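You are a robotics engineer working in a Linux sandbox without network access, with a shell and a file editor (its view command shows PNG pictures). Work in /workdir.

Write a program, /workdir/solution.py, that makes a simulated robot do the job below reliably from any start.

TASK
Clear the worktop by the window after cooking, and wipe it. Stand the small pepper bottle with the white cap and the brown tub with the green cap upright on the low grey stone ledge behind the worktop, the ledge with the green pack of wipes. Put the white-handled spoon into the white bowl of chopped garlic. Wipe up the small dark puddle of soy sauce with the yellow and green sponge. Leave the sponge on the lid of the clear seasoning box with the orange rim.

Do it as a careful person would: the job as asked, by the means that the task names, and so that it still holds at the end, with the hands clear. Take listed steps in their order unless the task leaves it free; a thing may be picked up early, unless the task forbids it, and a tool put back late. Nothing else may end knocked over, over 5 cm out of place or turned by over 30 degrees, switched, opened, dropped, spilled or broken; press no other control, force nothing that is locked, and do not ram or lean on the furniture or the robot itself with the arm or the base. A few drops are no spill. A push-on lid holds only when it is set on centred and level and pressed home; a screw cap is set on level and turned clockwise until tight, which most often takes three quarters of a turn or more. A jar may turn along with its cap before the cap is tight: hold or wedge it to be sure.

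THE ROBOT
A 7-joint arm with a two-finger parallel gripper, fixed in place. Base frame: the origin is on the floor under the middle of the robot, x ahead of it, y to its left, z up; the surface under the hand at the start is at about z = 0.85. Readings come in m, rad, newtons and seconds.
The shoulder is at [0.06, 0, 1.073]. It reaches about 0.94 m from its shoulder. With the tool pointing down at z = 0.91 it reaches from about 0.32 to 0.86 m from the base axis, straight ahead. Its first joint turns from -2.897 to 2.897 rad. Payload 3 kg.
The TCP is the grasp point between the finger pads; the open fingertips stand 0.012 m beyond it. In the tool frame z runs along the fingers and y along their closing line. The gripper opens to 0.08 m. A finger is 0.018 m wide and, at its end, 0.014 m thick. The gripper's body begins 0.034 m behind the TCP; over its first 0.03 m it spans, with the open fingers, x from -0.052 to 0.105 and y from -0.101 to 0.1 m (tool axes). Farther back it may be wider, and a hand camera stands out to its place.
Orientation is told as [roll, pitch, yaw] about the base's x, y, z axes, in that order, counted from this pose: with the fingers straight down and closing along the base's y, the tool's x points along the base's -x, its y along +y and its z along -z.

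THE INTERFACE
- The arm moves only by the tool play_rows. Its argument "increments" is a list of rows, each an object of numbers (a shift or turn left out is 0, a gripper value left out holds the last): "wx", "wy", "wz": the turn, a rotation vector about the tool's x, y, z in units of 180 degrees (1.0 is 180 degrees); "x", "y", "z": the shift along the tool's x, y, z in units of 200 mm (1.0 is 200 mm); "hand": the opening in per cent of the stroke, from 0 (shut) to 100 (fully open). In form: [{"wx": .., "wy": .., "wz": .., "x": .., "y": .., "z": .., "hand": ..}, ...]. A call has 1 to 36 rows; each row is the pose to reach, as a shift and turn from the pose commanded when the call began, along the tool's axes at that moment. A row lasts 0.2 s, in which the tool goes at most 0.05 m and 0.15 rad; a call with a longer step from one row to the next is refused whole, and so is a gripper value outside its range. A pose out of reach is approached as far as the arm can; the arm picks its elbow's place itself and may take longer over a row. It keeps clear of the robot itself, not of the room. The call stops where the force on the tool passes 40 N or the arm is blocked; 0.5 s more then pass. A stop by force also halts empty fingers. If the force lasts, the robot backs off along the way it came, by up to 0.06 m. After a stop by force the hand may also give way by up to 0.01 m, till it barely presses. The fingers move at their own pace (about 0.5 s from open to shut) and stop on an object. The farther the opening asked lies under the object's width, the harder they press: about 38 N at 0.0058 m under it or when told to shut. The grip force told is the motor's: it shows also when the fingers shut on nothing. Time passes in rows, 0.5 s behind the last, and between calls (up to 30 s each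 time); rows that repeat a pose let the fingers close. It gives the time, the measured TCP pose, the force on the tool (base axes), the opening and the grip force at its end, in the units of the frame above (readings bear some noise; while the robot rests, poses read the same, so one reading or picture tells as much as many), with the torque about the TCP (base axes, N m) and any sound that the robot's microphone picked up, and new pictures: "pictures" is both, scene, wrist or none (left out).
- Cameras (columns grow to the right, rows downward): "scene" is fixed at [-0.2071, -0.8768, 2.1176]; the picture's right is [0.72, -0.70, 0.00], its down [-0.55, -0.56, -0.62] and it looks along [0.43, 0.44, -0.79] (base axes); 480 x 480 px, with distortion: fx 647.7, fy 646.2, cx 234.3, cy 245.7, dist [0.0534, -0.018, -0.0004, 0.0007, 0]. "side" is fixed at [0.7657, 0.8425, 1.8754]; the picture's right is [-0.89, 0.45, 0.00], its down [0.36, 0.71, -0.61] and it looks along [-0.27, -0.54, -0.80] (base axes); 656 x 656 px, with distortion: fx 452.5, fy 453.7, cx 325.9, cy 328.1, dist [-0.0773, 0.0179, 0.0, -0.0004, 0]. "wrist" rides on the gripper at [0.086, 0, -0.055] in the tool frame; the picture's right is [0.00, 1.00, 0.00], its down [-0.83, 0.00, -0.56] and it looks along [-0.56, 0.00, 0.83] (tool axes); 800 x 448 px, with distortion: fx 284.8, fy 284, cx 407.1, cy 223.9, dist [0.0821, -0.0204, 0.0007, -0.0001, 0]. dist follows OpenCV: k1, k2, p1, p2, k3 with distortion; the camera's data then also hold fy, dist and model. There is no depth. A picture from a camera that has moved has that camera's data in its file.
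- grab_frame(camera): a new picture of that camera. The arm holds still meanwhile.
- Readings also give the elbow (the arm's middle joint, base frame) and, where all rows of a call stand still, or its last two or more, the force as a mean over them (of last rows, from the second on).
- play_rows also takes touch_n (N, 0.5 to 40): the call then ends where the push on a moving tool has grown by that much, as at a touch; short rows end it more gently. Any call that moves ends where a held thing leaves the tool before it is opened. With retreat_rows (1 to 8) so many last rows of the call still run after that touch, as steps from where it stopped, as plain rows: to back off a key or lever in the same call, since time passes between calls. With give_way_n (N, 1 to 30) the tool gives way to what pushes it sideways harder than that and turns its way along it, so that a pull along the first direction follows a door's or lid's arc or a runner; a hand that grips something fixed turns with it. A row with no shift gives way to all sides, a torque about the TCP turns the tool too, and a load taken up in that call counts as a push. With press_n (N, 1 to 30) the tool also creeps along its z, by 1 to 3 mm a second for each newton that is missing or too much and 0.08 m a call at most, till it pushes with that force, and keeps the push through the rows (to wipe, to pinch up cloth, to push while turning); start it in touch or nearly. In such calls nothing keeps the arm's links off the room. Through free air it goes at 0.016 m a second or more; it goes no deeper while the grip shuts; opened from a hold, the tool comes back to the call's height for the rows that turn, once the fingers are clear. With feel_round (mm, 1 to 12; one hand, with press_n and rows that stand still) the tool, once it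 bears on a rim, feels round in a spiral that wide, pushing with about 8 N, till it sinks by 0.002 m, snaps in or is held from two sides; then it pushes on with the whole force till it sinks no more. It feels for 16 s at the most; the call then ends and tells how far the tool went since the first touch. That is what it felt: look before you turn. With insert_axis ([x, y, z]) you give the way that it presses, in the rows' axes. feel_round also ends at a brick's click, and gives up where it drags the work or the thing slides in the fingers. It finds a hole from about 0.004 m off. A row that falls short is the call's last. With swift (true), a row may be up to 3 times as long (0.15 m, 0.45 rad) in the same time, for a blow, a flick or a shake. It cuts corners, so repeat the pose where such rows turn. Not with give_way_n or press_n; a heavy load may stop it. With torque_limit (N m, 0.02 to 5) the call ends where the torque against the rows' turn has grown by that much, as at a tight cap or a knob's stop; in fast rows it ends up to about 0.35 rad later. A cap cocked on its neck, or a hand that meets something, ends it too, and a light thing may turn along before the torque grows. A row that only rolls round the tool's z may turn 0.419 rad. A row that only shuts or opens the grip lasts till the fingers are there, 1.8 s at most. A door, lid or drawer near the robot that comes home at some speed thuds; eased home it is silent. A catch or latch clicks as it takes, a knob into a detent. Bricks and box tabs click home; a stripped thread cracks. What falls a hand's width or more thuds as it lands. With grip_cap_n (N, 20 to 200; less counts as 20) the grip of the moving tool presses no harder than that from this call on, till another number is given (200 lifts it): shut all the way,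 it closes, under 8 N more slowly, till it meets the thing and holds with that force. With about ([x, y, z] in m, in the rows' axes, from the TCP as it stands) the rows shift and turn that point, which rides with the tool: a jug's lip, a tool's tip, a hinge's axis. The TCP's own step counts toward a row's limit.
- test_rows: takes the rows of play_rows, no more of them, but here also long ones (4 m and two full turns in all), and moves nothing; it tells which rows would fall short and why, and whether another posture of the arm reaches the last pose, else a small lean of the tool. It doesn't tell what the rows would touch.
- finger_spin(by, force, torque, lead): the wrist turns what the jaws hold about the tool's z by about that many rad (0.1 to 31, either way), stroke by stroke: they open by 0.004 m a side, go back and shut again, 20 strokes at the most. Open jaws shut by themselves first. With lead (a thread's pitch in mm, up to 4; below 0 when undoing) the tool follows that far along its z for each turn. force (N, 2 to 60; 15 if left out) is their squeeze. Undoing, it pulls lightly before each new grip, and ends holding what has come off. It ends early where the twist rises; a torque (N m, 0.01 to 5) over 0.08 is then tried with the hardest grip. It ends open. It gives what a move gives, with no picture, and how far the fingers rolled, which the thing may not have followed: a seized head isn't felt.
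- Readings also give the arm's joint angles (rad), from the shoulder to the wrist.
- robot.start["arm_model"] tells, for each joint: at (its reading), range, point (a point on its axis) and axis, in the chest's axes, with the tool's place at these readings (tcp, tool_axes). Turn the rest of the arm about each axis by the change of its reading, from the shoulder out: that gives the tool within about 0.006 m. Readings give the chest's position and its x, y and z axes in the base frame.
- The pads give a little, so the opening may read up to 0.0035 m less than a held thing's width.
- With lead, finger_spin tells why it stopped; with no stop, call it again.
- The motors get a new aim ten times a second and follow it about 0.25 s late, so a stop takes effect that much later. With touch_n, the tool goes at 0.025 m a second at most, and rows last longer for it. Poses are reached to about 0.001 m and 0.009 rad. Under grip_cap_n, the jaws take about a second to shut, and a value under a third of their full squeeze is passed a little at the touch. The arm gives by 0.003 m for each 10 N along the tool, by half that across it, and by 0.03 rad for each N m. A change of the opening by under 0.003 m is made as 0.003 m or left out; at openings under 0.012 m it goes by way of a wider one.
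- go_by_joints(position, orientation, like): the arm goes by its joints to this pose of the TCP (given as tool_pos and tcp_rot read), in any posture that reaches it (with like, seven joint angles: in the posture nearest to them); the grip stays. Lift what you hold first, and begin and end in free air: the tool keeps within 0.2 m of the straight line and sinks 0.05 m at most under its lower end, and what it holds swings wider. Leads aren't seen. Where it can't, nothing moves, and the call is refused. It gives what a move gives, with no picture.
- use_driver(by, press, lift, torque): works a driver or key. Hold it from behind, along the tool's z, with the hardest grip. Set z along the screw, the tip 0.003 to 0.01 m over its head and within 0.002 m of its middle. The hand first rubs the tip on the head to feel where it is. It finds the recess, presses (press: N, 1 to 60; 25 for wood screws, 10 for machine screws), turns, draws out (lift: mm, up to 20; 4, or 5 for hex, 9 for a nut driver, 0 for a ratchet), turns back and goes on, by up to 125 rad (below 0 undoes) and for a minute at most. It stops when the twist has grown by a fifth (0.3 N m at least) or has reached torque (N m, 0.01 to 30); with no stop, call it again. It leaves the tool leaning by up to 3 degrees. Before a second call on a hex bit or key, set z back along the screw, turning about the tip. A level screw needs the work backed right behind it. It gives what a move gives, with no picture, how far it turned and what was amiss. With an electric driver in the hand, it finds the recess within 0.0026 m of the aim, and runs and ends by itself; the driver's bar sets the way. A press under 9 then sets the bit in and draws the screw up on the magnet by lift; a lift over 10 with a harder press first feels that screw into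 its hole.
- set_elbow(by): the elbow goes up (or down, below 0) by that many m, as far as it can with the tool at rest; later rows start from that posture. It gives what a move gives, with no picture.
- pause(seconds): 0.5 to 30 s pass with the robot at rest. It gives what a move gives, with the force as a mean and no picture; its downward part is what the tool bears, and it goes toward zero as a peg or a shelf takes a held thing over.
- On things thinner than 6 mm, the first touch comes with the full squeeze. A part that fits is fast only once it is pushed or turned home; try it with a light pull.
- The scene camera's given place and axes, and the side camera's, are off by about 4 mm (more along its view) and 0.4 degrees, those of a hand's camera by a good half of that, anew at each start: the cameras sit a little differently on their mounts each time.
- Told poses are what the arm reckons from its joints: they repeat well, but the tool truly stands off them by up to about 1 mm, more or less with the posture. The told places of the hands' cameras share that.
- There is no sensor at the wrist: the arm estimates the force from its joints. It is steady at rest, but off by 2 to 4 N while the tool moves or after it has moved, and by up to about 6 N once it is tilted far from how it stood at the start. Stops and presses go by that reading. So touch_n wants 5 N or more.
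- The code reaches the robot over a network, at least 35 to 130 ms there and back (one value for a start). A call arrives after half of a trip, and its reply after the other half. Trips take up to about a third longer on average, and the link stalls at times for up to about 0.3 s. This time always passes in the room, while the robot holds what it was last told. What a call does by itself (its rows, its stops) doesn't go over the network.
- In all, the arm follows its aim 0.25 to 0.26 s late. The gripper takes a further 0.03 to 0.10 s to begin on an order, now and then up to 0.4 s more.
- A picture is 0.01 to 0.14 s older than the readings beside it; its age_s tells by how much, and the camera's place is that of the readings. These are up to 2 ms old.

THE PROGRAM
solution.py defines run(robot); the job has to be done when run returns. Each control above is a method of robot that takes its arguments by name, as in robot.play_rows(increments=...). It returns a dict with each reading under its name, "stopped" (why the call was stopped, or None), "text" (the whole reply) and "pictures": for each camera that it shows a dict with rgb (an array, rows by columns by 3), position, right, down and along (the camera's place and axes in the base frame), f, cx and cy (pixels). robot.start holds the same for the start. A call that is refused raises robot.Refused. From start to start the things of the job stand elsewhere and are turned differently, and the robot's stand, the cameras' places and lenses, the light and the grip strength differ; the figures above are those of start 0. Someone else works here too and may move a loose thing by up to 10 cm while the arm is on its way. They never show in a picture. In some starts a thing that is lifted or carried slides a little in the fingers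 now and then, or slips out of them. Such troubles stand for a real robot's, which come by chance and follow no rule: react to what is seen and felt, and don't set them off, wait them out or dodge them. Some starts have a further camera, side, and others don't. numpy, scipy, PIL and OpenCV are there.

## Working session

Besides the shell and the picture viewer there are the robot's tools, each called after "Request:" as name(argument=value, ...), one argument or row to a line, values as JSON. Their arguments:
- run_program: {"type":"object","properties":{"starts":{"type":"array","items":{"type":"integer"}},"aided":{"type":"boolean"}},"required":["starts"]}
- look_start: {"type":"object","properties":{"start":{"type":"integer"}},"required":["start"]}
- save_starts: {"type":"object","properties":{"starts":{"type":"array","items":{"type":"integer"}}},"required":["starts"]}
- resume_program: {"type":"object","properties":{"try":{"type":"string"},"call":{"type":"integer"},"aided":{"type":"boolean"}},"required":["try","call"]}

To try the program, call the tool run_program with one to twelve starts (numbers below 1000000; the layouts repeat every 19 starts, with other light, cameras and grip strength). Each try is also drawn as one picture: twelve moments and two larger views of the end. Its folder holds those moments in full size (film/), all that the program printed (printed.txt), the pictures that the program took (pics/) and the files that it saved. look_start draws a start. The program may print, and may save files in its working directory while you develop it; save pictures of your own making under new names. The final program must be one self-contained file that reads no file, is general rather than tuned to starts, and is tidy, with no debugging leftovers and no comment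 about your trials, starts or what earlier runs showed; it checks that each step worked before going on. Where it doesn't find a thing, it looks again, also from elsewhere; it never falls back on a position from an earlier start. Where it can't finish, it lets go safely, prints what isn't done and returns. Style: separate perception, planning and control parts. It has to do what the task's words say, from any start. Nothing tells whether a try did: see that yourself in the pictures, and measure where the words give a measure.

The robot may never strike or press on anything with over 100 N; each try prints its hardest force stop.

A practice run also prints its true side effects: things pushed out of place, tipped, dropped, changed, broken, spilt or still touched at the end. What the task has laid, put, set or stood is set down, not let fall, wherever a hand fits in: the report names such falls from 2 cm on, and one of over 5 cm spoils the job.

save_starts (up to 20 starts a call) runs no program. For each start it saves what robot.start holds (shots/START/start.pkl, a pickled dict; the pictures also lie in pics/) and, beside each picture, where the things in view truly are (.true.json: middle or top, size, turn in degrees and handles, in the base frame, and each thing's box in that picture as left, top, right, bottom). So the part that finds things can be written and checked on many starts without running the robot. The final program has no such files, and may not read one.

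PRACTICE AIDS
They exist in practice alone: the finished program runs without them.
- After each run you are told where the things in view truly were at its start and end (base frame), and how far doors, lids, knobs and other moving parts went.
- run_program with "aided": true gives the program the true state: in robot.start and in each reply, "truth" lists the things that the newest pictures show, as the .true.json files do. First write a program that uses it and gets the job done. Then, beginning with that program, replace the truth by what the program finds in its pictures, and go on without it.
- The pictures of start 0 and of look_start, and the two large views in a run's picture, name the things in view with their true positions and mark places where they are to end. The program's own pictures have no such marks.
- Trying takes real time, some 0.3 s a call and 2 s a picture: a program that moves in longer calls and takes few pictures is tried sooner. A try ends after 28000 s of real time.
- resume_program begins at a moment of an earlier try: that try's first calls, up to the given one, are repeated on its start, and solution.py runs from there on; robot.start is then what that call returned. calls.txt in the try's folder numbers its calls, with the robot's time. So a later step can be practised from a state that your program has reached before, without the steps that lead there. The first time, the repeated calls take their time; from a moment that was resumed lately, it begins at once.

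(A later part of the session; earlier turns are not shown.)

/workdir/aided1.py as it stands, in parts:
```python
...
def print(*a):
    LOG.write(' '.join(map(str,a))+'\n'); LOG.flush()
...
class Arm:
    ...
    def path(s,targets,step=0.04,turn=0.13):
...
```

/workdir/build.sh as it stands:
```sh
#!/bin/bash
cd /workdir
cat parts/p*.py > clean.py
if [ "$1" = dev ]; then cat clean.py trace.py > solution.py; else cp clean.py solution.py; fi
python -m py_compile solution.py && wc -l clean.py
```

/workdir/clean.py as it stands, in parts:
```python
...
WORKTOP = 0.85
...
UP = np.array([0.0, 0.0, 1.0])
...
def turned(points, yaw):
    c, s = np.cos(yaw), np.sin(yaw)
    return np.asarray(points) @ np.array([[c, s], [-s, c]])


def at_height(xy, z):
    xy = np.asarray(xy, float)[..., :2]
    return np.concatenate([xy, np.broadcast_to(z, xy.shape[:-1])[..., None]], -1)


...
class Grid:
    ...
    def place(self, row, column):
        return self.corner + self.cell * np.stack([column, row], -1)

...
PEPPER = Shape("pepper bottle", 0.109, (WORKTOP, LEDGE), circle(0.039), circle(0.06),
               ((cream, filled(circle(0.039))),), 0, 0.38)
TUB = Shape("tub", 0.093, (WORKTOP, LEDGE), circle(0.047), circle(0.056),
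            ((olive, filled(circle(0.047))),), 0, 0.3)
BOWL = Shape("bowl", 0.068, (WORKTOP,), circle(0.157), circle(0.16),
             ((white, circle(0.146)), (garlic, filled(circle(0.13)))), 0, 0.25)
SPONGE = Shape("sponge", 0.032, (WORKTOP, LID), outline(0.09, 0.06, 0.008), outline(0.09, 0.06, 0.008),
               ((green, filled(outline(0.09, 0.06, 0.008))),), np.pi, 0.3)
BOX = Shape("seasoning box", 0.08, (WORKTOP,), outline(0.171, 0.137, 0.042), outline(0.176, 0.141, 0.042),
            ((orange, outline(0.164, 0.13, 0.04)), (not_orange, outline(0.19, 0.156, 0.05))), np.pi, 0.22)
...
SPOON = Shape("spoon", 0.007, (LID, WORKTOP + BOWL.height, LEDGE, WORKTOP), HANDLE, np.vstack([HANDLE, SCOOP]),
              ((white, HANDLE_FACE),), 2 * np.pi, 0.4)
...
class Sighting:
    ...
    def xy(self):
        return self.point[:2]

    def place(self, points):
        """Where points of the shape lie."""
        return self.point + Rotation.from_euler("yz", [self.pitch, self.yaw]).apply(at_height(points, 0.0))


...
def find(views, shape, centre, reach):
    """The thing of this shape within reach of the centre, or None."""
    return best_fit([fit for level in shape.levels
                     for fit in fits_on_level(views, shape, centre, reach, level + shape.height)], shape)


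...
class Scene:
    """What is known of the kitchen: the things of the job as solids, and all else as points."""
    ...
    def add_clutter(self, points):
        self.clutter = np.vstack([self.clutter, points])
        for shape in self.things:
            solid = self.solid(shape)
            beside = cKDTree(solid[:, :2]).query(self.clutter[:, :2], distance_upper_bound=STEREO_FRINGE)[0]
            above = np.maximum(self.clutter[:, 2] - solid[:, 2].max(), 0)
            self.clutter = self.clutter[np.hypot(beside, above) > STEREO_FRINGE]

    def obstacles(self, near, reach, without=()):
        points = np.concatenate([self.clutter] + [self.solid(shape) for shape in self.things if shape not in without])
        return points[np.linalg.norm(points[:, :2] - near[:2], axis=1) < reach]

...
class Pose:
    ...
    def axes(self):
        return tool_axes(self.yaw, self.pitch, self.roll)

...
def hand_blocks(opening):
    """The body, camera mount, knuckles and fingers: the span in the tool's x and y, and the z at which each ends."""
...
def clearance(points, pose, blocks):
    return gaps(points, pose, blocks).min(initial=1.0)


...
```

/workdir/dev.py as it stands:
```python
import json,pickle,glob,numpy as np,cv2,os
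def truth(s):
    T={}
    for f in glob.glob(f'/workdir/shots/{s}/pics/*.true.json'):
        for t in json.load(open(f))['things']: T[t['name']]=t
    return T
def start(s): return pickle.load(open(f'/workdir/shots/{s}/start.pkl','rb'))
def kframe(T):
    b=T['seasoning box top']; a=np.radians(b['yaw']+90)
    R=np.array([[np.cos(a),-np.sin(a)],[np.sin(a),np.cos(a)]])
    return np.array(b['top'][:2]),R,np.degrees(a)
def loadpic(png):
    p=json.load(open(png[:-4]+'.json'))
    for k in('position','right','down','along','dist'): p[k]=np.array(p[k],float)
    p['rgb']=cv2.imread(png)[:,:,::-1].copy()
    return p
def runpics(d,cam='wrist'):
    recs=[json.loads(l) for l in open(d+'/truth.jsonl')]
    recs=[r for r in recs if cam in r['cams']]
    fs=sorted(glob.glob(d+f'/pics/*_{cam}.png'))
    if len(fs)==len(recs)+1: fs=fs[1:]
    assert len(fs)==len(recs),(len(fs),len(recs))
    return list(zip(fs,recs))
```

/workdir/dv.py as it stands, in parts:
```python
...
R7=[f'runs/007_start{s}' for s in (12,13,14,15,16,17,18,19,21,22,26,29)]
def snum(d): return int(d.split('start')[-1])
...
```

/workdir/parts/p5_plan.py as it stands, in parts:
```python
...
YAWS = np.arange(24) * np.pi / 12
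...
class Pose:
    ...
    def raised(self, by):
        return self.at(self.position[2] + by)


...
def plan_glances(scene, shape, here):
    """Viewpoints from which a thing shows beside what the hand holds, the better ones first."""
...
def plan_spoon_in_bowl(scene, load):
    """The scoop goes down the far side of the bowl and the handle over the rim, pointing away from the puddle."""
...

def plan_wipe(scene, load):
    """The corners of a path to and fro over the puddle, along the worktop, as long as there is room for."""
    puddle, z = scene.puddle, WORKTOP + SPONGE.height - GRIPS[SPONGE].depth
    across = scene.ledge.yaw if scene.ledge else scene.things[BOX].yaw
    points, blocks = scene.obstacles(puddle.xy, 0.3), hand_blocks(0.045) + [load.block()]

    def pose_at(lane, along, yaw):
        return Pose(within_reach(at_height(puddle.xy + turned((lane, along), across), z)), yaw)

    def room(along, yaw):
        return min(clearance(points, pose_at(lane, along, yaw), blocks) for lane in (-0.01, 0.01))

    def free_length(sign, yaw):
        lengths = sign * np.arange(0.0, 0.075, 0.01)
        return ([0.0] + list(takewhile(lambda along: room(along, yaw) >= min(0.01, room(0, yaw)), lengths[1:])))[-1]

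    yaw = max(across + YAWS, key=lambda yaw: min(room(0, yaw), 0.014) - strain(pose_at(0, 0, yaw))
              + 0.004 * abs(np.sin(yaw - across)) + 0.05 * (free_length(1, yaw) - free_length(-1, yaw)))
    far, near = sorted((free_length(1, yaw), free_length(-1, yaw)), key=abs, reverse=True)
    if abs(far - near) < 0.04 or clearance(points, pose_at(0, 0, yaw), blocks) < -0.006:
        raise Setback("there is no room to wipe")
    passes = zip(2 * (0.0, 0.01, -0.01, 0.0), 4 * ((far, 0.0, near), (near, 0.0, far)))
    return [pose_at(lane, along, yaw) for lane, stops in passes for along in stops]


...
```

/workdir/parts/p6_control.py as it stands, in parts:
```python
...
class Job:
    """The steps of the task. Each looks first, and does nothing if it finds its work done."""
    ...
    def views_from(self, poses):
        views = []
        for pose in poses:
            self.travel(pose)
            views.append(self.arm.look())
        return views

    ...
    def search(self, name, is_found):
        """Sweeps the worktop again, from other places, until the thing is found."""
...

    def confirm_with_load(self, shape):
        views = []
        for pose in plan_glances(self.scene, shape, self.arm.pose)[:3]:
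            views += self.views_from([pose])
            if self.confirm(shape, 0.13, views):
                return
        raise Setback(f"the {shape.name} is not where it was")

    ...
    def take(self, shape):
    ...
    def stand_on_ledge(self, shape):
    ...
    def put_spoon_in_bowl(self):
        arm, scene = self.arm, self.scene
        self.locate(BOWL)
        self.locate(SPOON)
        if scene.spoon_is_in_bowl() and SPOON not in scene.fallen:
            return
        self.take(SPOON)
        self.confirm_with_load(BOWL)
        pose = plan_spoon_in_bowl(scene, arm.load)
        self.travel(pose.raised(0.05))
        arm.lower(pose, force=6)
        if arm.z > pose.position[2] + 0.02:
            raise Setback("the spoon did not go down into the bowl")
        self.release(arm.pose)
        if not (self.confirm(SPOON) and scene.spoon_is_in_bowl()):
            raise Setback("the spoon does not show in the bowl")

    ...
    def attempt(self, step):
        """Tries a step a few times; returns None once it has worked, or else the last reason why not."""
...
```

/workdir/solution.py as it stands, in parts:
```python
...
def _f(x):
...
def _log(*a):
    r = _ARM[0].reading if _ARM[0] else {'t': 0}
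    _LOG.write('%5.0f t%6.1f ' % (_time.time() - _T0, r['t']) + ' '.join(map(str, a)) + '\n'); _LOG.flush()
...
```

```bash
cd /workdir && for s in 45 40 41; do echo == $s; grep -v '^ *[0-9]* t *[0-9.]*       q' runs/018_start$s/log.txt | sed -n '/DROPPED/,$p' | cut -c1-220 | head -40; done; cat runs/018_start45/printed.txt; ls runs/018_start45 runs/018_start45/film
```

```text
== 45
  334 t 138.9 DROPPED spoon P(0.294 0.198 1.068 y-30 p18 tw-2.0) [('white-handled spoon', [0.324, 0.186, 0.913], 23, -35.0), ('little plastic spoon', [0.265, 0.344, 0.886], 61, -97.0)]
  335 t 140.1 grip  0.036 -> None P(0.294 0.198 1.068 y-30 p18 tw-2.0) w0.0359 g0.0 F [ 1.4 -0.8 -1.5] elb1.37
  336 t 141.6 let_go  -> None P(0.293 0.197 1.165 y-30 p18 tw-2.0) w0.0359 g0.1 F [ 1.5 -0.1 -2.6] elb1.36
  345 t 146.2 find bowl [0.364 0.157] 0.170 -> S(0.365 0.157 0.918 y0 p0 s0.75)
  366 t 151.6 find spoon [0.292 0.199] 0.170 -> S(0.296 0.209 0.930 y325 p22 s0.63)
  368 t 151.6    clearance 0.010
  368 t 151.6 plan_grasp  spoon -> P(0.281 0.220 0.935 y325 p22 tw-2.2)
  381 t 164.7 find_again spoon S(0.296 0.209 0.930 y325 p22 s0.63) -> S(0.293 0.206 0.925 y326 p23 s0.59)
  381 t 164.7    clearance 0.003
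  381 t 164.7 plan_grasp  spoon -0.604 -> P(0.291 0.208 0.928 y326 p22 tw-2.1)
  382 t 165.8 grip  0.036 -> None P(0.281 0.221 1.015 y-35 p22 tw-2.2) w0.0359 g0.1 F [ 1.7 -0.4 -0.7] elb1.38
  385 t 169.0 lower  P(0.291 0.208 0.928 y326 p22 tw-2.1) -> False P(0.291 0.207 0.928 y-34 p22 tw-2.1) w0.0359 g0.0 F [ 1.9  0.4 -0.8] elb1.40
  387 t 170.2 grip  0.000 -> None P(0.291 0.207 0.928 y-34 p22 tw-2.1) w0.0141 g35.9 F [ 1.8  0.6 -0.7] elb1.40
  387 t 170.2 plan_carrying_height   P(0.291 0.207 0.928 y-34 p22 tw-2.1) P(0.311 0.230 1.068 y30 p0 tw-1.0) -> 1.068
  397 t 175.0 find_again bowl S(0.365 0.157 0.918 y0 p0 s0.75) 0.130 -> S(0.364 0.158 0.918 y0 p0 s0.57)
  397 t 175.0    clearance 0.030
  397 t 175.0 plan_spoon_in_bowl   -> P(0.291 0.200 0.936 y330 p19 tw-2.0)
  397 t 175.0 plan_carrying_height   P(0.310 0.230 1.068 y30 p-0 tw-1.0) P(0.291 0.200 0.986 y330 p19 tw-2.0) -> 1.068
  410 t 182.9 lower  P(0.291 0.200 0.936 y330 p19 tw-2.0) -> False P(0.291 0.201 0.935 y-30 p19 tw-2.0) w0.0141 g36.4 F [ 2.5  0.8 -1.6] elb1.39
  412 t 184.0 grip  0.036 -> None P(0.291 0.201 0.935 y-30 p19 tw-2.0) w0.0363 g0.1 F [ 2.5  0.8 -1. ] elb1.39
  416 t 186.5 find_again spoon S(0.291 0.201 0.928 y-30 p19 s0.00) 0.030 -> S(0.291 0.199 0.926 y-29 p20 s0.64)
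  416 t 186.5 attempt  put_spoon_in_bowl -> None P(0.291 0.200 1.050 y-30 p19 tw-2.0) w0.0363 g0.1 F [ 0.5 -0.6 -1.3] elb1.37
== 40
  358 t 142.8 DROPPED spoon P(0.417 -0.097 1.069 y60 p-19 tw0.5) [('white-handled spoon', [0.39, -0.126, 0.914], 19, -117.0), ('little plastic spoon', [0.381, 0.106, 0.886], 61, -142.0)]
  361 t 144.0 grip  0.036 -> None P(0.417 -0.097 1.069 y60 p-19 tw0.5) w0.0359 g0.1 F [ 0.4 -1.  -1.9] elb1.37
  364 t 145.6 let_go  -> None P(0.417 -0.096 1.165 y60 p-19 tw0.5) w0.0359 g0.0 F [ 0.1 -0.6 -1. ] elb1.36
  366 t 146.8    unwind [ 0.12 -0.72 -0.43  2.47  0.04  1.24 -1.28] [-0.17 -0.66 -0.21  2.47  0.21  1.26 -1.44] 1.2s 0.0003   
  375 t 152.5 find bowl [ 0.376 -0.167] 0.170 -> S(0.374 -0.165 0.918 y0 p0 s0.64)
  380 t 157.2    unwind [-0.53 -0.72  0.32  2.45  0.2   1.39 -0.1 ] [-0.14 -0.68  0.02  2.45  0.01  1.37  0.1 ] 1.4s 0.0006   
  393 t 159.2 find spoon [ 0.418 -0.095] 0.170 -> S(0.410 -0.088 0.927 y243 p20 s0.75)
  395 t 159.2    clearance 0.036
  395 t 159.2 plan_grasp  spoon -> P(0.427 -0.054 0.939 y423 p-20 tw0.5)
  408 t 172.2    unwind [ 0.26 -0.74 -0.45  2.49  0.03  1.2  -1.21] [-0.04 -0.67 -0.22  2.49  0.22  1.23 -1.38] 1.2s 0.0002   
  414 t 173.6 find_again spoon S(0.410 -0.088 0.927 y243 p20 s0.75) -> S(0.410 -0.084 0.924 y242 p24 s0.55)
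  414 t 173.6    clearance 0.020
  414 t 173.6 plan_grasp  spoon 1.098 -> P(0.418 -0.069 0.932 y422 p-20 tw0.5)
  416 t 174.7 grip  0.036 -> None P(0.427 -0.055 1.012 y63 p-20 tw0.5) w0.0359 g0.0 F [-0.1 -0.4 -1.3] elb1.39
  426 t 177.6 lower  P(0.418 -0.069 0.932 y422 p-20 tw0.5) -> False P(0.418 -0.069 0.931 y62 p-20 tw0.5) w0.0359 g0.0 F [-0.6  0.  -1.1] elb1.40
  429 t 178.8 grip  0.000 -> None P(0.418 -0.069 0.931 y62 p-20 tw0.5) w0.0156 g24.1 F [-0.4 -0.5 -1. ] elb1.40
  429 t 178.8 plan_carrying_height   P(0.418 -0.069 0.931 y62 p-20 tw0.5) P(0.410 -0.248 1.068 y30 p0 tw0.4) -> 1.068
  434 t 181.3    unwind [-0.06 -0.63 -0.26  2.7   0.23  1.   -1.48] [-0.08 -0.63 -0.24  2.7   0.24  1.   -1.49] 0.8s 0.0004   LOAD
  438 t 183.5 find_again bowl S(0.374 -0.165 0.918 y0 p0 s0.64) 0.130 -> S(0.374 -0.165 0.918 y0 p0 s0.41)
  438 t 183.5    clearance 0.065
  438 t 183.5 plan_spoon_in_bowl   -> P(0.425 -0.076 0.935 y60 p-19 tw0.5)
  438 t 183.5 plan_carrying_height   P(0.411 -0.249 1.068 y30 p0 tw0.4) P(0.425 -0.076 0.985 y60 p-19 tw0.5) -> 1.068
  447 t 190.2 lower  P(0.425 -0.076 0.935 y60 p-19 tw0.5) -> False P(0.425 -0.075 0.935 y60 p-19 tw0.5) w0.0156 g24.0 F [ 1.  -0.7 -0.3] elb1.40
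  451 t 191.3 grip  0.036 -> None P(0.425 -0.075 0.935 y60 p-19 tw0.5) w0.0365 g0.2 F [ 1.  -0.7  0.1] elb1.40
  456 t 193.8 find_again spoon S(0.416 -0.092 0.929 y-120 p19 s0.00) 0.030 -> S(0.416 -0.091 0.927 y-120 p21 s0.60)
  456 t 193.8 attempt  put_spoon_in_bowl -> None P(0.425 -0.076 1.050 y60 p-19 tw0.5) w0.0365 g0.0 F [-0.1 -0.9 -2.2] elb1.38
== 41
  419 t 141.2 DROPPED spoon P(0.439 -0.112 1.068 y6 p-0 tw-0.4) [('white-handled spoon', [0.465, -0.048, 0.857], 0, 33.0), ('little plastic spoon', [0.431, 0.056, 0.886], 61, -143.0)]
  441 t 142.4 grip  0.036 -> None P(0.439 -0.112 1.068 y6 p-0 tw-0.4) w0.0359 g0.1 F [-0.8  2.3  0.5] elb1.39
  465 t 144.0 let_go  -> None P(0.439 -0.112 1.165 y6 p-0 tw-0.4) w0.0359 g0.1 F [-0.2 -0.1 -1.4] elb1.39
  566 t 148.1 find bowl [ 0.447 -0.22 ] 0.170 -> S(0.447 -0.220 0.918 y0 p0 s0.92)
  723 t 153.8 find spoon [ 0.439 -0.112] 0.170 -> S(0.426 -0.073 0.856 y394 p2 s0.72)
  725 t 153.8   !! plan_grasp there is no room for the hand
  926 t 163.4 grip  0.036 -> None P(0.402 -0.153 1.165 y-14 p0 tw-0.6) w0.0359 g0.2 F [-0.7  1.7  0.8] elb1.38
  938 t 164.2 let_go  -> None P(0.402 -0.153 1.165 y-14 p0 tw-0.6) w0.0359 g0.1 F [-0.8  1.7  0.8] elb1.38
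  991 t 167.4 find bowl [ 0.447 -0.22 ] 0.170 -> S(0.447 -0.220 0.918 y0 p0 s0.92)
 1094 t 173.9 find spoon [ 0.451 -0.057] 0.170 -> S(0.427 -0.074 0.857 y393 p3 s0.68)
 1095 t 173.9   !! plan_grasp there is no room for the hand
 1212 t 182.5 grip  0.036 -> None P(0.419 -0.102 1.166 y-7 p0 tw-0.6) w0.0359 g0.0 F [1.4 0.8 0.3] elb1.38
 1226 t 183.3 let_go  -> None P(0.419 -0.102 1.166 y-7 p0 tw-0.6) w0.0359 g0.1 F [1.4 0.8 0.4] elb1.38
 1288 t 186.7 find bowl [ 0.447 -0.22 ] 0.170 -> S(0.447 -0.220 0.918 y0 p0 s0.92)
 1382 t 192.6 find spoon [ 0.451 -0.058] 0.170 -> S(0.426 -0.074 0.855 y33 p2 s0.68)
 1384 t 192.6   !! plan_grasp there is no room for the hand
 1523 t 202.6 grip  0.036 -> None P(0.419 -0.103 1.165 y-8 p-0 tw-0.6) w0.0359 g0.1 F [ 2.3  1.3 -0.2] elb1.38
 1534 t 203.4 let_go  -> None P(0.419 -0.103 1.165 y-8 p-0 tw-0.6) w0.0359 g0.1 F [ 2.3  1.3 -0.1] elb1.38
 1593 t 206.8 find bowl [ 0.447 -0.22 ] 0.170 -> S(0.447 -0.220 0.918 y0 p0 s0.92)
 1699 t 213.1 find spoon [ 0.451 -0.057] 0.170 -> S(0.426 -0.074 0.855 y394 p1 s0.69)
 1701 t 213.1   !! plan_grasp there is no room for the hand
 1833 t 222.5 grip  0.036 -> None P(0.420 -0.103 1.166 y-7 p0 tw-0.6) w0.0359 g0.1 F [1.1 1.9 0.4] elb1.38
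 1845 t 223.3 let_go  -> None P(0.420 -0.103 1.166 y-7 p0 tw-0.6) w0.0359 g0.1 F [1.1 1.9 0.4] elb1.38
 1845 t 223.3 attempt  put_spoon_in_bowl -> there is no room for the hand P(0.420 -0.103 1.166 y-7 p0 tw-0.6) w0.0359 g0.1 F [1.1 1.9 0.4] elb1.38
spoon [None]
runs/018_start45:
calls.txt
film
film.png
log.txt
pics
printed.txt
solution.py
truth.jsonl

runs/018_start45/film:
00_0s.png
01_11s.png
02_22s.png
03_63s.png
04_73s.png
05_86s.png
06_98s.png
07_118s.png
08_132s.png
09_146s.png
10_172s.png
11_187s.png
```

View /workdir/start0/pics/000_side.png

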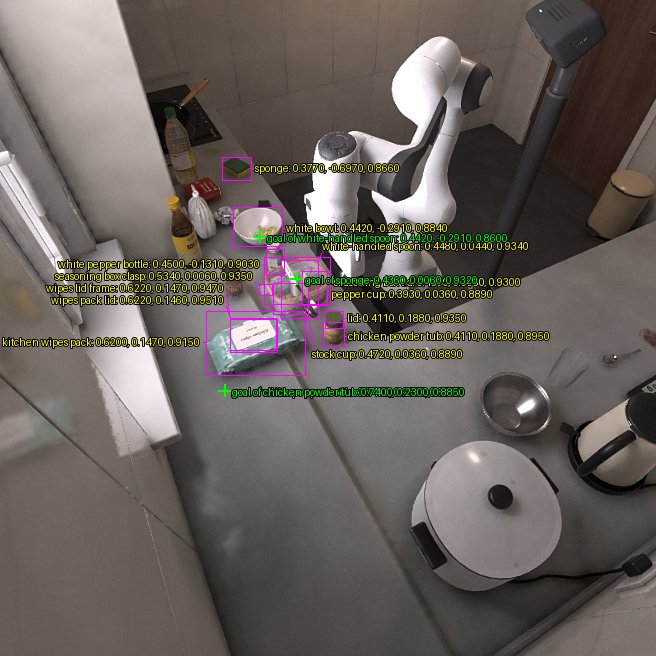

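```bash
cd /workdir && cat t13.py; cat dv.py; for s in 41 42 43 47 49 51; do echo == $s; grep -E 'DROPPED|find (spoon|bowl|seas)' runs/018_start$s/log.txt | cut -c1-170 | sed -n '1,3p;/DROPPED/,+2p'; done; grep -v ' q \[' runs/015_start59/log.txt | grep -n -A14 'slipped' | head -50 | cut -c1-200
```

```text
from dv import *
exec(open('clean.py').read())
import pickle
SH={s.name:s for s in (BOX,BOWL,PEPPER,TUB,SPONGE,SPOON)}
_bp=best_pose; LAST=[0]
def best_pose(poses,points,blocks,bonus=lambda p:0.):
    p=_bp(poses,points,blocks,bonus); LAST[0]=clearance(points,p,blocks); return p
for d in R7:
    T=truth(snum(d)); o,R,a=kframe(T); sc=Scene(); t0=time.time()
    th,sc.clutter,sc.ledge,sc.puddle=pickle.load(open(f'v/scene{snum(d)}.pkl','rb')); sc.things={SH[k]:v for k,v in th.items()}
    sc.add_clutter(np.zeros((0,3)))
    if snum(d)==13: sc.puddle=find_puddle(sweep(d),*EVERYWHERE)
    K=lambda p:'(%.2f %.2f %.3f y%.0f tw%.1f c%.0f)'%(*((p.position[:2]-o)@R),p.position[2],np.degrees(wrap(p.yaw-np.radians(a))),p.twist,1000*LAST[0])
    out=[d[-7:]]
    def take(sh):
        g=plan_grasp(sc,sh); out.append('\n  '+sh.name[:6]+K(g)); t=sc.things.pop(sh); return Load(sh,t,g)
    try:
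        for sh in (PEPPER,TUB):
            spot=plan_ledge_spot(sc,sh,plan_later_work(sc,sh)); k=K(spot); L=take(sh); out+=[k,'h%.2f'%plan_carrying_height(sc,L,L.grasp,spot.raised(0.045))]; sc.note(sh,L.sighting(spot))
        L=take(SPOON); out.append('flip' if abs(wrap(L.grasp.yaw-L.taken.yaw))>1 else ''); g=plan_glances(sc,BOWL,L.grasp)[0]; out.append('gl'+K(g))
        p=plan_spoon_in_bowl(sc,L); out+=[K(p),'h%.2f'%plan_carrying_height(sc,L,L.grasp,p.raised(0.05))]; sc.note(SPOON,L.sighting(p)); out.append(str(sc.spoon_is_in_bowl()))
        L=take(SPONGE); w=plan_wipe(sc,L); LAST[0]=min(clearance(sc.obstacles(sc.puddle.xy,0.3),p,hand_blocks(0.045)) for p in w); out+=[K(w[0]),K(w[1]),'h%.2f'%plan_carrying_height(sc,L,L.grasp,w[0].raised(0.035))]
        out.append(K(plan_sponge_on_lid(sc,w[0].yaw)))
    except Setback as e: out.append('SETBACK %s'%e)
    print(' '.join(out),'%.0fs'%(time.time()-t0))
import glob,json,sys,time,os,numpy as np,cv2
from dev import *; from mont import mont
for f in sorted(glob.glob('/workdir/parts/p[0-4]*.py')): exec(compile(open(f).read(),f,'exec'))
R6=[f'runs/006_start{s}' for s in (1,2,3,4,6,7,8,9,10,11)]
R7=[f'runs/007_start{s}' for s in (12,13,14,15,16,17,18,19,21,22,26,29)]
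def snum(d): return int(d.split('start')[-1])
def finger_hulls(pos,R,w):
    out=[]
    for s in (-1,1):
        pts=[(x,s*(w/2+y),z) for x in (-0.011,0.012) for y,z in ((-0.002,0.014),(0.017,0.014),(-0.002,-0.014),(0.0,-0.034),(0.036,-0.034))]
        out.append(pos+np.array(pts)@R.T)
    return out
def mkview(f,rec):
    v=View(loadpic(f)); r,p,y=rec['rot']
    for h in finger_hulls(np.array(rec['pos']),tool_axes(y,p,r),rec['w']): v.hide(h)
    v.rec=rec; v.file=f
    return v
def views(d,idx):
    rp=runpics(d); return [mkview(*rp[i]) for i in idx]
def sweep(d): return views(d,range(1,12) if '007' in d else range(1,8))
def tr(rec): return {t['name']:t for t in rec['truth']}
def show(colour,w=None,gain=110):
    L,a,b=cv2.split(colour.astype(np.float32)); g=L-(a+b)/3
    im=np.clip(np.exp(cv2.merge([g+b,g,g+a]))*gain-12,0,255)
    if w is not None: im=im*np.where(w>0,1,0.3)[...,None]
    return im.astype(np.uint8)
== 41
   61 t  28.5 find seasoning box [0.1 0. ] 0.850 -> S(0.434 0.056 0.930 y0 p0 s0.81)
   64 t  28.5 find bowl [0.1 0. ] 0.850 -> S(0.446 -0.218 0.918 y0 p0 s0.79)
  131 t  28.5 find spoon [0.434 0.056] 0.200 -> S(0.458 0.082 0.948 y437 p15 s0.68)
  419 t 141.2 DROPPED spoon P(0.439 -0.112 1.068 y6 p-0 tw-0.4) [('white-handled spoon', [0.465, -0.048, 0.857], 0, 33.0), ('little plastic spoon', [0.431, 0.056, 0.886],
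  566 t 148.1 find bowl [ 0.447 -0.22 ] 0.170 -> S(0.447 -0.220 0.918 y0 p0 s0.92)
  723 t 153.8 find spoon [ 0.439 -0.112] 0.170 -> S(0.426 -0.073 0.856 y394 p2 s0.72)
== 42
   51 t  25.1 find seasoning box [0.1 0. ] 0.850 -> S(0.196 0.349 0.930 y46 p0 s0.67)
   54 t  25.1 find bowl [0.1 0. ] 0.850 -> S(0.368 0.129 0.918 y0 p0 s0.77)
  123 t  25.1 find spoon [0.196 0.349] 0.200 -> S(0.176 0.352 0.930 y422 p3 s0.72)
  319 t 135.3 DROPPED spoon P(0.315 0.203 1.067 y30 p0 tw-0.9) [('white-handled spoon', [0.321, 0.25, 0.857], 0, 35.0), ('little plastic spoon', [0.195, 0.344, 0.886], 61
  332 t 142.8 find bowl [0.368 0.129] 0.170 -> S(0.368 0.129 0.918 y0 p0 s0.90)
  349 t 147.9 find spoon [0.315 0.203] 0.170 -> S(0.285 0.228 0.853 y395 p3 s0.76)
== 43
   54 t  26.5 find seasoning box [0.1 0. ] 0.850 -> S(0.266 0.350 0.930 y44 p0 s0.64)
   54 t  26.5 find bowl [0.1 0. ] 0.850 -> S(0.459 0.156 0.918 y0 p0 s0.69)
  101 t  26.5 find spoon [0.266 0.35 ] 0.200 -> S(0.252 0.325 0.933 y439 p1 s0.70)
  441 t 141.9 DROPPED spoon P(0.392 0.207 1.068 y-6 p11 tw-1.4) [('white-handled spoon', [0.366, 0.286, 0.86], 39, 86.0), ('little plastic spoon', [0.265, 0.344, 0.886], 
  547 t 148.3 find bowl [0.458 0.157] 0.170 -> S(0.460 0.157 0.918 y0 p0 s0.92)
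  682 t 153.9 find spoon [0.391 0.208] 0.170 -> S(0.364 0.246 0.855 y86 p5 s0.57)
== 47
   50 t  25.2 find seasoning box [0.1 0. ] 0.850 -> S(0.270 0.351 0.930 y44 p0 s0.67)
   51 t  25.2 find bowl [0.1 0. ] 0.850 -> S(0.417 0.144 0.918 y0 p0 s0.75)
   98 t  25.2 find spoon [0.27  0.351] 0.200 -> S(0.195 0.348 0.936 y385 p2 s0.77)
  337 t 136.1 DROPPED spoon P(0.364 0.219 1.068 y30 p-0 tw-0.9) [('white-handled spoon', [0.37, 0.264, 0.857], 0, 26.0), ('little plastic spoon', [0.265, 0.344, 0.886], 6
  351 t 143.3 find bowl [0.417 0.146] 0.170 -> S(0.417 0.146 0.918 y0 p0 s0.92)
  371 t 148.7 find spoon [0.364 0.219] 0.170 -> S(0.332 0.248 0.855 y26 p2 s0.77)
== 49
   54 t  25.8 find seasoning box [0.1 0. ] 0.850 -> S(0.271 0.348 0.930 y44 p0 s0.76)
   55 t  25.8 find bowl [0.1 0. ] 0.850 -> S(0.442 0.143 0.918 y0 p0 s0.79)
  125 t  25.8 find spoon [0.271 0.348] 0.200 -> S(0.205 0.351 0.937 y361 p2 s0.72)
  325 t 137.7 DROPPED spoon P(0.390 0.217 1.067 y30 p0 tw-0.8) [('white-handled spoon', [0.39, 0.266, 0.857], 0, 22.0), ('little plastic spoon', [0.265, 0.344, 0.886], 61
  339 t 145.7 find bowl [0.443 0.143] 0.170 -> S(0.443 0.143 0.918 y0 p0 s0.91)
  365 t 152.8 find spoon [0.39  0.217] 0.170 -> S(0.350 0.248 0.855 y22 p2 s0.76)
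== 51
   55 t  26.0 find seasoning box [0.1 0. ] 0.850 -> S(0.272 0.418 0.930 y46 p0 s0.56)
   56 t  26.0 find bowl [0.1 0. ] 0.850 -> S(0.435 0.203 0.918 y0 p0 s0.71)
  100 t  26.0 find spoon [0.272 0.418] 0.200 -> S(0.236 0.377 0.942 y71 p1 s0.67)
  358 t 145.2 DROPPED spoon P(0.357 0.242 1.068 y21 p7 tw-1.1) [('white-handled spoon', [0.34, 0.341, 0.857], 0, 22.0), ('little plastic spoon', [0.265, 0.415, 0.886], 61
  370 t 151.1 find bowl [0.435 0.203] 0.170 -> S(0.435 0.205 0.918 y0 p0 s0.86)
  388 t 156.7 find spoon [0.356 0.242] 0.170 -> S(0.300 0.323 0.855 y22 p1 s0.77)
```

```bash
cd /workdir && cat > t16.py <<'E'
from dv import *
exec(open('clean.py').read())
import pickle
SH={s.name:s for s in (BOX,BOWL,PEPPER,TUB,SPONGE,SPOON)}
d=R7[0]
T=truth(snum(d)); o,R,a=kframe(T); a=np.radians(a); sc=Scene()
th,sc.clutter,sc.ledge,sc.puddle=pickle.load(open(f'v/scene{snum(d)}.pkl','rb')); sc.things={SH[k]:v for k,v in th.items()}
sc.add_clutter(np.zeros((0,3)))
for s in (PEPPER,TUB,SPOON): sc.things.pop(s)
box=sc.things[BOX]
cases={41:((0.434,0.056,0),(0.446,-0.218),(0.426,-0.073,34)),42:((0.196,0.349,46),(0.368,0.129),(0.285,0.228,35)),43:((0.266,0.350,44),(0.459,0.156),(0.364,0.246,86)),
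47:((0.270,0.351,44),(0.417,0.144),(0.332,0.248,26)),49:((0.271,0.348,44),(0.442,0.143),(0.350,0.248,22)),51:((0.272,0.418,46),(0.435,0.203),(0.3,0.323,22))}
def cols(p):
    out=[p]
    for dz in (0.02,0.04,0.06):
        q=p-dz*UP; out.append(q[q[:,2]>WORKTOP+0.005])
    return np.vstack(out)
def feas(spoon,alongs,pitches,skews,rolls=(0,)):
    pts=np.vstack([cols(sc.obstacles(spoon.xy,0.3,without=(BOWL,))),sc.things[BOWL].place(BOWL.body)])
    best=(-1,)
    for al,turn,p,sk,r in product(alongs,(0,np.pi),pitches,skews,rolls):
        pose=Pose(at_height(spoon.place([al,0]),WORKTOP+0.0025+0.012*np.cos(p)+0.009*abs(np.sin(p))),spoon.yaw+turn+sk,p,r)
        bl=hand_blocks(0.036+0.03*abs(sk))
        low=min((pose.position+pose.axes@[x,y,b[4]])[2] for b in bl[:3] for x in b[:2] for y in b[2:4])-WORKTOP
        c=min(clearance(pts,pose,bl),low)
        if c>best[0]: best=(round(c,3),al,round(turn),round(np.degrees(p)),round(np.degrees(sk)),round(np.degrees(r)))
    return best
for k,(b,w,s) in cases.items():
    K=lambda xy: turned(np.array(xy[:2])-b[:2],-np.radians(b[2]))
    print(k,'bowl',K(w).round(3),'spoon',K(s).round(3),s[2]-b[2])
    W=lambda xy: o+turned(K(xy),a)
    sc.things[BOWL]=Sighting(at_height(W(w),0.918),0,1)
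    sp=Sighting(at_height(W(s),0.857),a+np.radians(s[2]-b[2]),1)
    A=(0,-0.02,-0.04,-0.05,0.015)
    print('  plain',feas(sp,A,(0,),(0,)))
    print('  pitch',feas(sp,A,np.radians([0,20,-20,38,-38]),(0,)))
    print('  skew',feas(sp,A,(0,),np.radians([0,20,-20,40,-40])))
    print('  both',feas(sp,A,np.radians([0,20,-20,38,-38]),np.radians([0,20,-20,40,-40])))
    print('  roll',feas(sp,A,np.radians([0,20,-20,38,-38]),(0,),np.radians([0,10,-10])))
E
python t16.py; grep -n -B3 -A12 -E 'slipped|WIDTH|thud' runs/015_start59/log.txt | grep -v ' q \[' | head -40 | cut -c1-220; cat runs/015_start59/printed.txt
```

```text
41 bowl [ 0.012 -0.274] spoon [-0.008 -0.129] 34
  plain (np.float64(-0.02), -0.05, 3, 0, 0, 0)
  pitch (np.float64(-0.02), -0.05, 3, 0, 0, 0)
  skew (np.float64(-0.015), 0, 0, 0, 20, 0)
  both (np.float64(-0.0), -0.04, 0, 20, 40, 0)
  roll (np.float64(-0.01), -0.05, 3, 0, 0, 10)
42 bowl [-0.039 -0.277] spoon [-0.025 -0.148] -11
  plain (np.float64(-0.02), 0.015, 3, 0, 0, 0)
  pitch (np.float64(-0.014), -0.05, 3, 38, 0, 0)
  skew (np.float64(-0.009), -0.02, 0, 0, -40, 0)
  both (np.float64(-0.009), -0.02, 0, 0, -40, 0)
  roll (np.float64(-0.012), -0.05, 3, 38, 0, -10)
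43 bowl [ 0.004 -0.274] spoon [-0.002 -0.143] 42
  plain (np.float64(-0.02), -0.05, 3, 0, 0, 0)
  pitch (np.float64(-0.019), -0.02, 3, -20, 0, 0)
  skew (np.float64(-0.018), -0.02, 3, 0, 40, 0)
  both (np.float64(-0.002), -0.02, 0, 20, 40, 0)
  roll (np.float64(-0.013), -0.04, 0, 20, 0, -10)
47 bowl [-0.038 -0.251] spoon [-0.027 -0.117] -18
  plain (np.float64(-0.032), 0.015, 3, 0, 0, 0)
  pitch (np.float64(-0.026), -0.05, 3, 38, 0, 0)
  skew (np.float64(-0.021), 0.015, 3, 0, -40, 0)
  both (np.float64(-0.014), -0.05, 3, 38, 20, 0)
  roll (np.float64(-0.023), -0.05, 3, 38, 0, -10)
49 bowl [-0.019 -0.266] spoon [-0.013 -0.127] -22
  plain (np.float64(-0.032), 0.015, 3, 0, 0, 0)
  pitch (np.float64(-0.025), 0.015, 0, 20, 0, 0)
  skew (np.float64(-0.02), 0.015, 3, 0, -40, 0)
  both (np.float64(-0.009), -0.02, 0, 20, -40, 0)
  roll (np.float64(-0.023), -0.04, 0, 0, 0, 10)
51 bowl [-0.041 -0.267] spoon [-0.049 -0.086] -24
  plain (np.float64(-0.032), 0.015, 3, 0, 0, 0)
  pitch (np.float64(-0.018), -0.05, 3, 38, 0, 0)
  skew (np.float64(-0.029), -0.05, 0, 0, 40, 0)
  both (np.float64(-0.006), -0.05, 3, 38, 40, 0)
  roll (np.float64(-0.016), -0.05, 3, 38, 0, -10)
141-  471 t 189.8 plan_spoon_in_bowl   -> P(0.415 -0.099 0.935 y60 p-19 tw0.5)
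142-  471 t 189.8 plan_carrying_height   P(0.408 -0.251 1.068 y30 p0 tw0.4) P(0.415 -0.099 0.985 y60 p-19 tw0.5) -> 1.068
143-  480 t 192.2   STOP stopped in row 7: the held thing left the tool; the commanded pose is now the measured one P(0.415 -0.100 1.069 y60 p-19 tw0.5)
144:  480 t 192.2   WIDTH 0.0140 > 0.0000 g27.3 P(0.415 -0.100 1.069 y60 p-19 tw0.5)
146:  480 t 192.2   SOUND heard: thud
147-  484 t 193.4 grip  0.036 -> None P(0.415 -0.100 1.069 y60 p-19 tw0.5) w0.0360 g0.0 F [-0.5  0.6  1. ] elb1.38
149-  488 t 195.0 let_go  -> None P(0.415 -0.100 1.165 y60 p-19 tw0.5) w0.0360 g0.1 F [-0.5  0.1 -0.5] elb1.37
154-  517 t 201.1 find bowl [ 0.374 -0.17 ] 0.170 -> S(0.372 -0.167 0.918 y0 p0 s0.75)
156-  536 t 207.3    unwind [-0.5  -0.71  0.29  2.45  0.18  1.38 -0.08] [-0.13 -0.68  0.    2.46 -0.    1.36  0.11] 2.2s 0.0004   
Not done: put the spoon into the bowl (there is no room for the hand).
```

```bash
cd /workdir && cat >> t16.py <<'E'
E
sed -i '/^for k,(b,w,s) in cases/,$d' t16.py && cp t16.py t17.py && cat >> t17.py <<'E'
KK=lambda xy: turned(np.array(xy)[...,:2]-o,-a)
print('ledge edge',KK(sc.ledge.edge), np.degrees(sc.ledge.yaw-a))
import matplotlib; matplotlib.use('Agg'); import matplotlib.pyplot as plt
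E
sed -i '/matplotlib/d' t17.py; cat >> t17.py <<'E'
def press(spoon,alongs):
    pts=np.vstack([cols(sc.obstacles(spoon.xy,0.35,without=(BOWL,))),sc.things[BOWL].place(BOWL.body)])
    out=[]
    for al in alongs:
        best=(-1,)
        for yaw,p,r in product(YAWS,np.radians([0,20,-20,38,-38]),(0,)):
            pose=Pose(at_height(spoon.place([al,0]),WORKTOP+0.007+0.012*np.cos(p)+0.009*abs(np.sin(p))),a+yaw,p,r)
            bl=hand_blocks(0.0)
            low=min((pose.position+pose.axes@[x,y,b[4]])[2] for b in bl[:3] for x in b[:2] for y in b[2:4])-WORKTOP
            c=min(clearance(pts,pose,bl),low)
            if c>best[0]: best=(float(round(c,3)),round(np.degrees(yaw)),round(np.degrees(p)))
        out.append((al,best))
    return out
for k,(b,w,s) in cases.items():
    K=lambda xy: turned(np.array(xy[:2])-b[:2],-np.radians(b[2]))
    print(k,'bowl',K(w).round(3),'spoon',K(s).round(3),s[2]-b[2])
    W=lambda xy: o+turned(K(xy),a)
    sc.things[BOWL]=Sighting(at_height(W(w),0.918),0,1)
    sp=Sighting(at_height(W(s),0.857),a+np.radians(s[2]-b[2]),1)
    print('  ',press(sp,(-0.052,-0.03,0,0.12)))
E
python t17.py; sed -n '/157/,$p' runs/015_start59/log.txt | grep -E 'find spoon|plan_grasp' | tail -8 | cut -c1-160; cat runs/015_start59/calls.txt | awk '$0 ~ /19[0-9]\./' | head
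```

```text
ledge edge [0.12901732 0.13676569] 1.6075022462489026
41 bowl [ 0.012 -0.274] spoon [-0.008 -0.129] 34
   [(-0.052, (0.007, 105, 20)), (-0.03, (0.001, 90, 20)), (0, (-0.007, 285, 20)), (0.12, (-0.022, 255, 38))]
42 bowl [-0.039 -0.277] spoon [-0.025 -0.148] -11
   [(-0.052, (-0.003, 75, 20)), (-0.03, (-0.003, 90, 20)), (0, (0.003, 90, 20)), (0.12, (0.007, 195, 20))]
43 bowl [ 0.004 -0.274] spoon [-0.002 -0.143] 42
   [(-0.052, (-0.001, 120, 20)), (-0.03, (0.002, 105, 20)), (0, (-0.002, 90, 20)), (0.12, (-0.021, 255, 38))]
47 bowl [-0.038 -0.251] spoon [-0.027 -0.117] -18
   [(-0.052, (-0.008, 255, 20)), (-0.03, (-0.009, 285, 20)), (0, (-0.015, 60, 0)), (0.12, (-0.002, 225, 20))]
49 bowl [-0.019 -0.266] spoon [-0.013 -0.127] -22
   [(-0.052, (-0.007, 255, 20)), (-0.03, (-0.005, 270, 20)), (0, (-0.012, 240, 20)), (0.12, (0.003, 195, 0))]
51 bowl [-0.041 -0.267] spoon [-0.049 -0.086] -24
   [(-0.052, (0.001, 225, 38)), (-0.03, (-0.003, 240, 38)), (0, (-0.001, 270, 38)), (0.12, (0.002, 240, 20))]
  804 t 323.4 find spoon [ 0.453 -0.068] 0.170 -> S(0.470 -0.045 0.875 y236 p-25 s0.70)
  806 t 323.4 plan_grasp  spoon -> P(0.470 -0.045 0.882 y416 p0 tw0.3)
  824 t 338.1 plan_grasp  spoon 0.967 -> P(0.474 -0.041 0.882 y417 p0 tw0.3)
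  870 t 363.1 find spoon [ 0.459 -0.064] 0.170 -> S(0.472 -0.038 0.873 y239 p-24 s0.67)
  871 t 363.1 plan_grasp  spoon -> P(0.472 -0.038 0.880 y419 p0 tw0.3)
  889 t 377.5   !! plan_grasp there is no room for the hand
  921 t 395.1 plan_grasp  sponge -> P(0.296 -0.516 0.873 y307 p0 tw-0.6)
  929 t 401.4 plan_grasp  sponge -0.925 -> P(0.295 -0.516 0.873 y307 p0 tw-0.6)
114 192.2 s play_rows
115 193.4 s play_rows
116 195.0 s play_rows
117 197.0 s play_rows
118 198.8 s play_rows
119 198.9 s grab_frame
```

View /workdir/runs/018_start47/film.png

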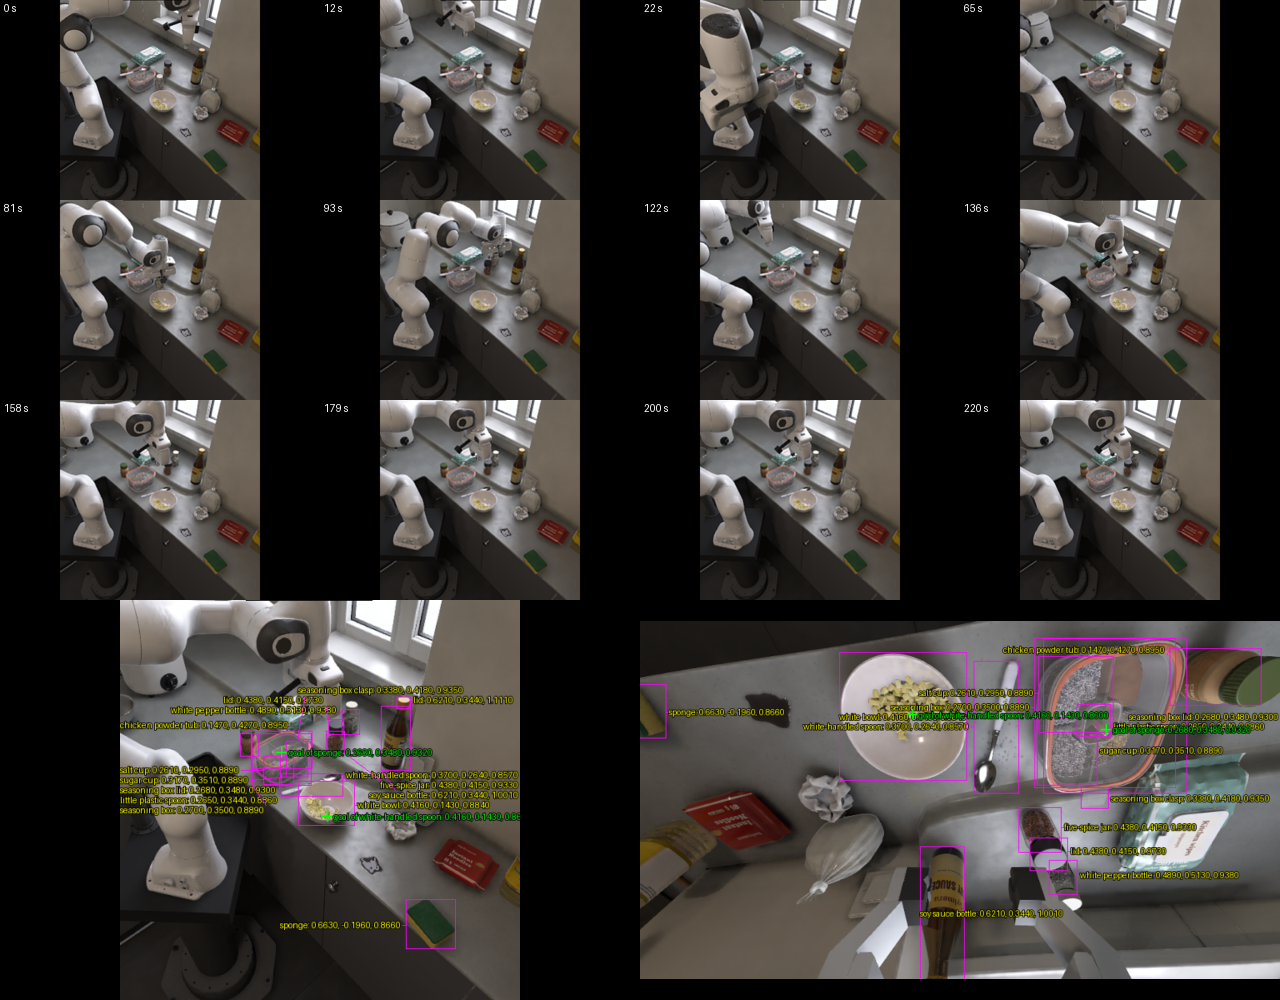

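```bash
cd /workdir && cat > t18.py <<'E'
import glob,re,json,os,numpy as np
from dev import *
for d in sorted(glob.glob('runs/01[0-5]_*')):
    if not os.path.exists(d+'/log.txt'): continue
    s=int(d.split('start')[-1]); L=open(d+'/log.txt').read().split('\n')
    seen={}
    for l in L:
        m=re.search(r't *([\d.]+) find(?:_again)? (seasoning box|bowl|pepper bottle|tub|sponge|spoon) .*-> S\((\S+) (\S+) (\S+)',l)
        if m: seen.setdefault(m[2],[]).append((float(m[1]),float(m[3]),float(m[4])))
    out=[]
    T=truth(s) if os.path.exists(f'shots/{s}') else None
    for k,v in seen.items():
        v=np.array(v); n={'seasoning box':'seasoning box','bowl':'white bowl','pepper bottle':'white pepper bottle','tub':'chicken powder tub','sponge':'sponge'}.get(k)
        first=v[:3] if k not in('bowl','seasoning box') else v
        dd=np.linalg.norm(first[:,1:]-v[0,1:],axis=1).max()
        e=np.linalg.norm(np.array(T[n]['centre'][:2])-v[0,1:]) if T and n in T else -1
        if dd>0.012 or e>0.012: out.append((k,round(dd,3),round(e,3)))
    print(d,out)
E
python t18.py; grep -n -B6 -E 'left the tool' runs/01[0-5]*/log.txt | grep -E 'grip  0.000|left the tool' | cut -c1-210
```

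```text
runs/010_start0 []
runs/010_start2 []
runs/010_start26 []
runs/010_start40 []
runs/010_start41 []
runs/010_start6 []
runs/011_start42 []
runs/011_start43 []
runs/011_start44 []
runs/011_start45 []
runs/011_start46 []
runs/011_start47 []
runs/011_start48 []
runs/011_start49 []
runs/011_start50 []
runs/011_start51 []
runs/011_start52 []
runs/011_start53 []
runs/013_start48 []
runs/013_start50 []
runs/013_start54 []
runs/013_start55 []
runs/013_start56 []
runs/013_start57 []
runs/015_start48 []
runs/015_start55 []
runs/015_start58 []
runs/015_start59 []
runs/015_start60 []
runs/015_start61 []
runs/010_start2/log.txt:83:  429 t 216.4   STOP stopped in row 4: the held thing left the tool; the commanded pose is now the measured one P(0.313 -0.420 0.954 y77 p0 tw1.5)
runs/010_start6/log.txt-60-  313 t 150.6 grip  0.000 -> None P(0.379 0.058 0.947 y-8 p0 tw-1.1) w0.0138 g38.4 F [ 0.1 -0.1  1.9] elb1.38
runs/010_start6/log.txt:62:  316 t 152.2   STOP stopped in row 5: the held thing left the tool; the commanded pose is now the measured one P(0.379 0.058 1.064 y-8 p0 tw-1.1)
runs/011_start48/log.txt:167:  819 t 324.2   STOP stopped in row 14: the held thing left the tool; the commanded pose is now the measured one P(0.259 -0.214 0.907 y67 p0 tw1.1)
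runs/011_start52/log.txt-60-  466 t 147.6 grip  0.000 -> None P(0.246 0.338 0.947 y28 p-0 tw-1.2) w0.0139 g40.5 F [-0.4  0.5  1. ] elb1.39
runs/011_start52/log.txt:62:  469 t 148.8   STOP stopped in row 4: the held thing left the tool; the commanded pose is now the measured one P(0.246 0.337 1.028 y28 p-0 tw-1.2)
runs/013_start55/log.txt:154:  649 t 238.4   STOP stopped in row 10: the held thing left the tool; the commanded pose is now the measured one P(0.554 0.045 1.029 y107 p0 tw1.0)
runs/015_start59/log.txt:143:  480 t 192.2   STOP stopped in row 7: the held thing left the tool; the commanded pose is now the measured one P(0.415 -0.100 1.069 y60 p-19 tw0.5)
```

```bash
cd /workdir && python - <<'E'
import re
p='parts/p6_control.py'; s=open(p).read()
s=s.replace('''    def confirm_with_load(self, shape):
        views = []
        for pose in plan_glances(self.scene, shape, self.arm.pose)[:3]:
            views += self.views_from([pose])
''','''    def confirm_with_load(self, shape, first=()):
        """Looks past the load for the thing that is to take it, from further viewpoints till it shows."""
        views = []
        for pose in [*first, *plan_glances(self.scene, shape, self.arm.pose)[:3]]:
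            views += self.views_from([pose])
''')
s=s.replace('''        self.take(SPOON)
        self.confirm_with_load(BOWL)
''','''        self.take(SPOON)
        self.confirm_with_load(BOWL, plan_spoon_carry(scene, arm.load))
''')
open(p,'w').write(s)
p='parts/p5_plan.py'; s=open(p).read()
s=s.replace('''def plan_wipe(scene, load):''','''def plan_spoon_carry(scene, load):
    """The spoon is turned over where it lay, and then goes low and scoop first to the bowl."""
    goal = replace(plan_spoon_in_bowl(scene, load).raised(0.07), pitch=load.grasp.pitch)
    turn = replace(load.grasp.raised(0.04), yaw=goal.yaw)
    return [turn, goal] if abs(turn.twist) < 2.6 else [goal]


def plan_wipe(scene, load):''')
open(p,'w').write(s)
E
cat > spoontest.py <<'E'


_bf = best_fit
def best_fit(fits, shape):
    if shape is BOWL: _log('     bowl fits', [_f(f) for f in sorted(fits, key=lambda f: -f.score)])
    return _bf(fits, shape)
def run(robot):
    job = Job(robot)
    job.attempt(job.survey)
    job.attempt(lambda: job.stand_on_ledge(PEPPER))
    print(job.attempt(job.put_spoon_in_bowl))
E
./build.sh dev && cat spoontest.py >> solution.py
```

```text
1247 clean.py
```

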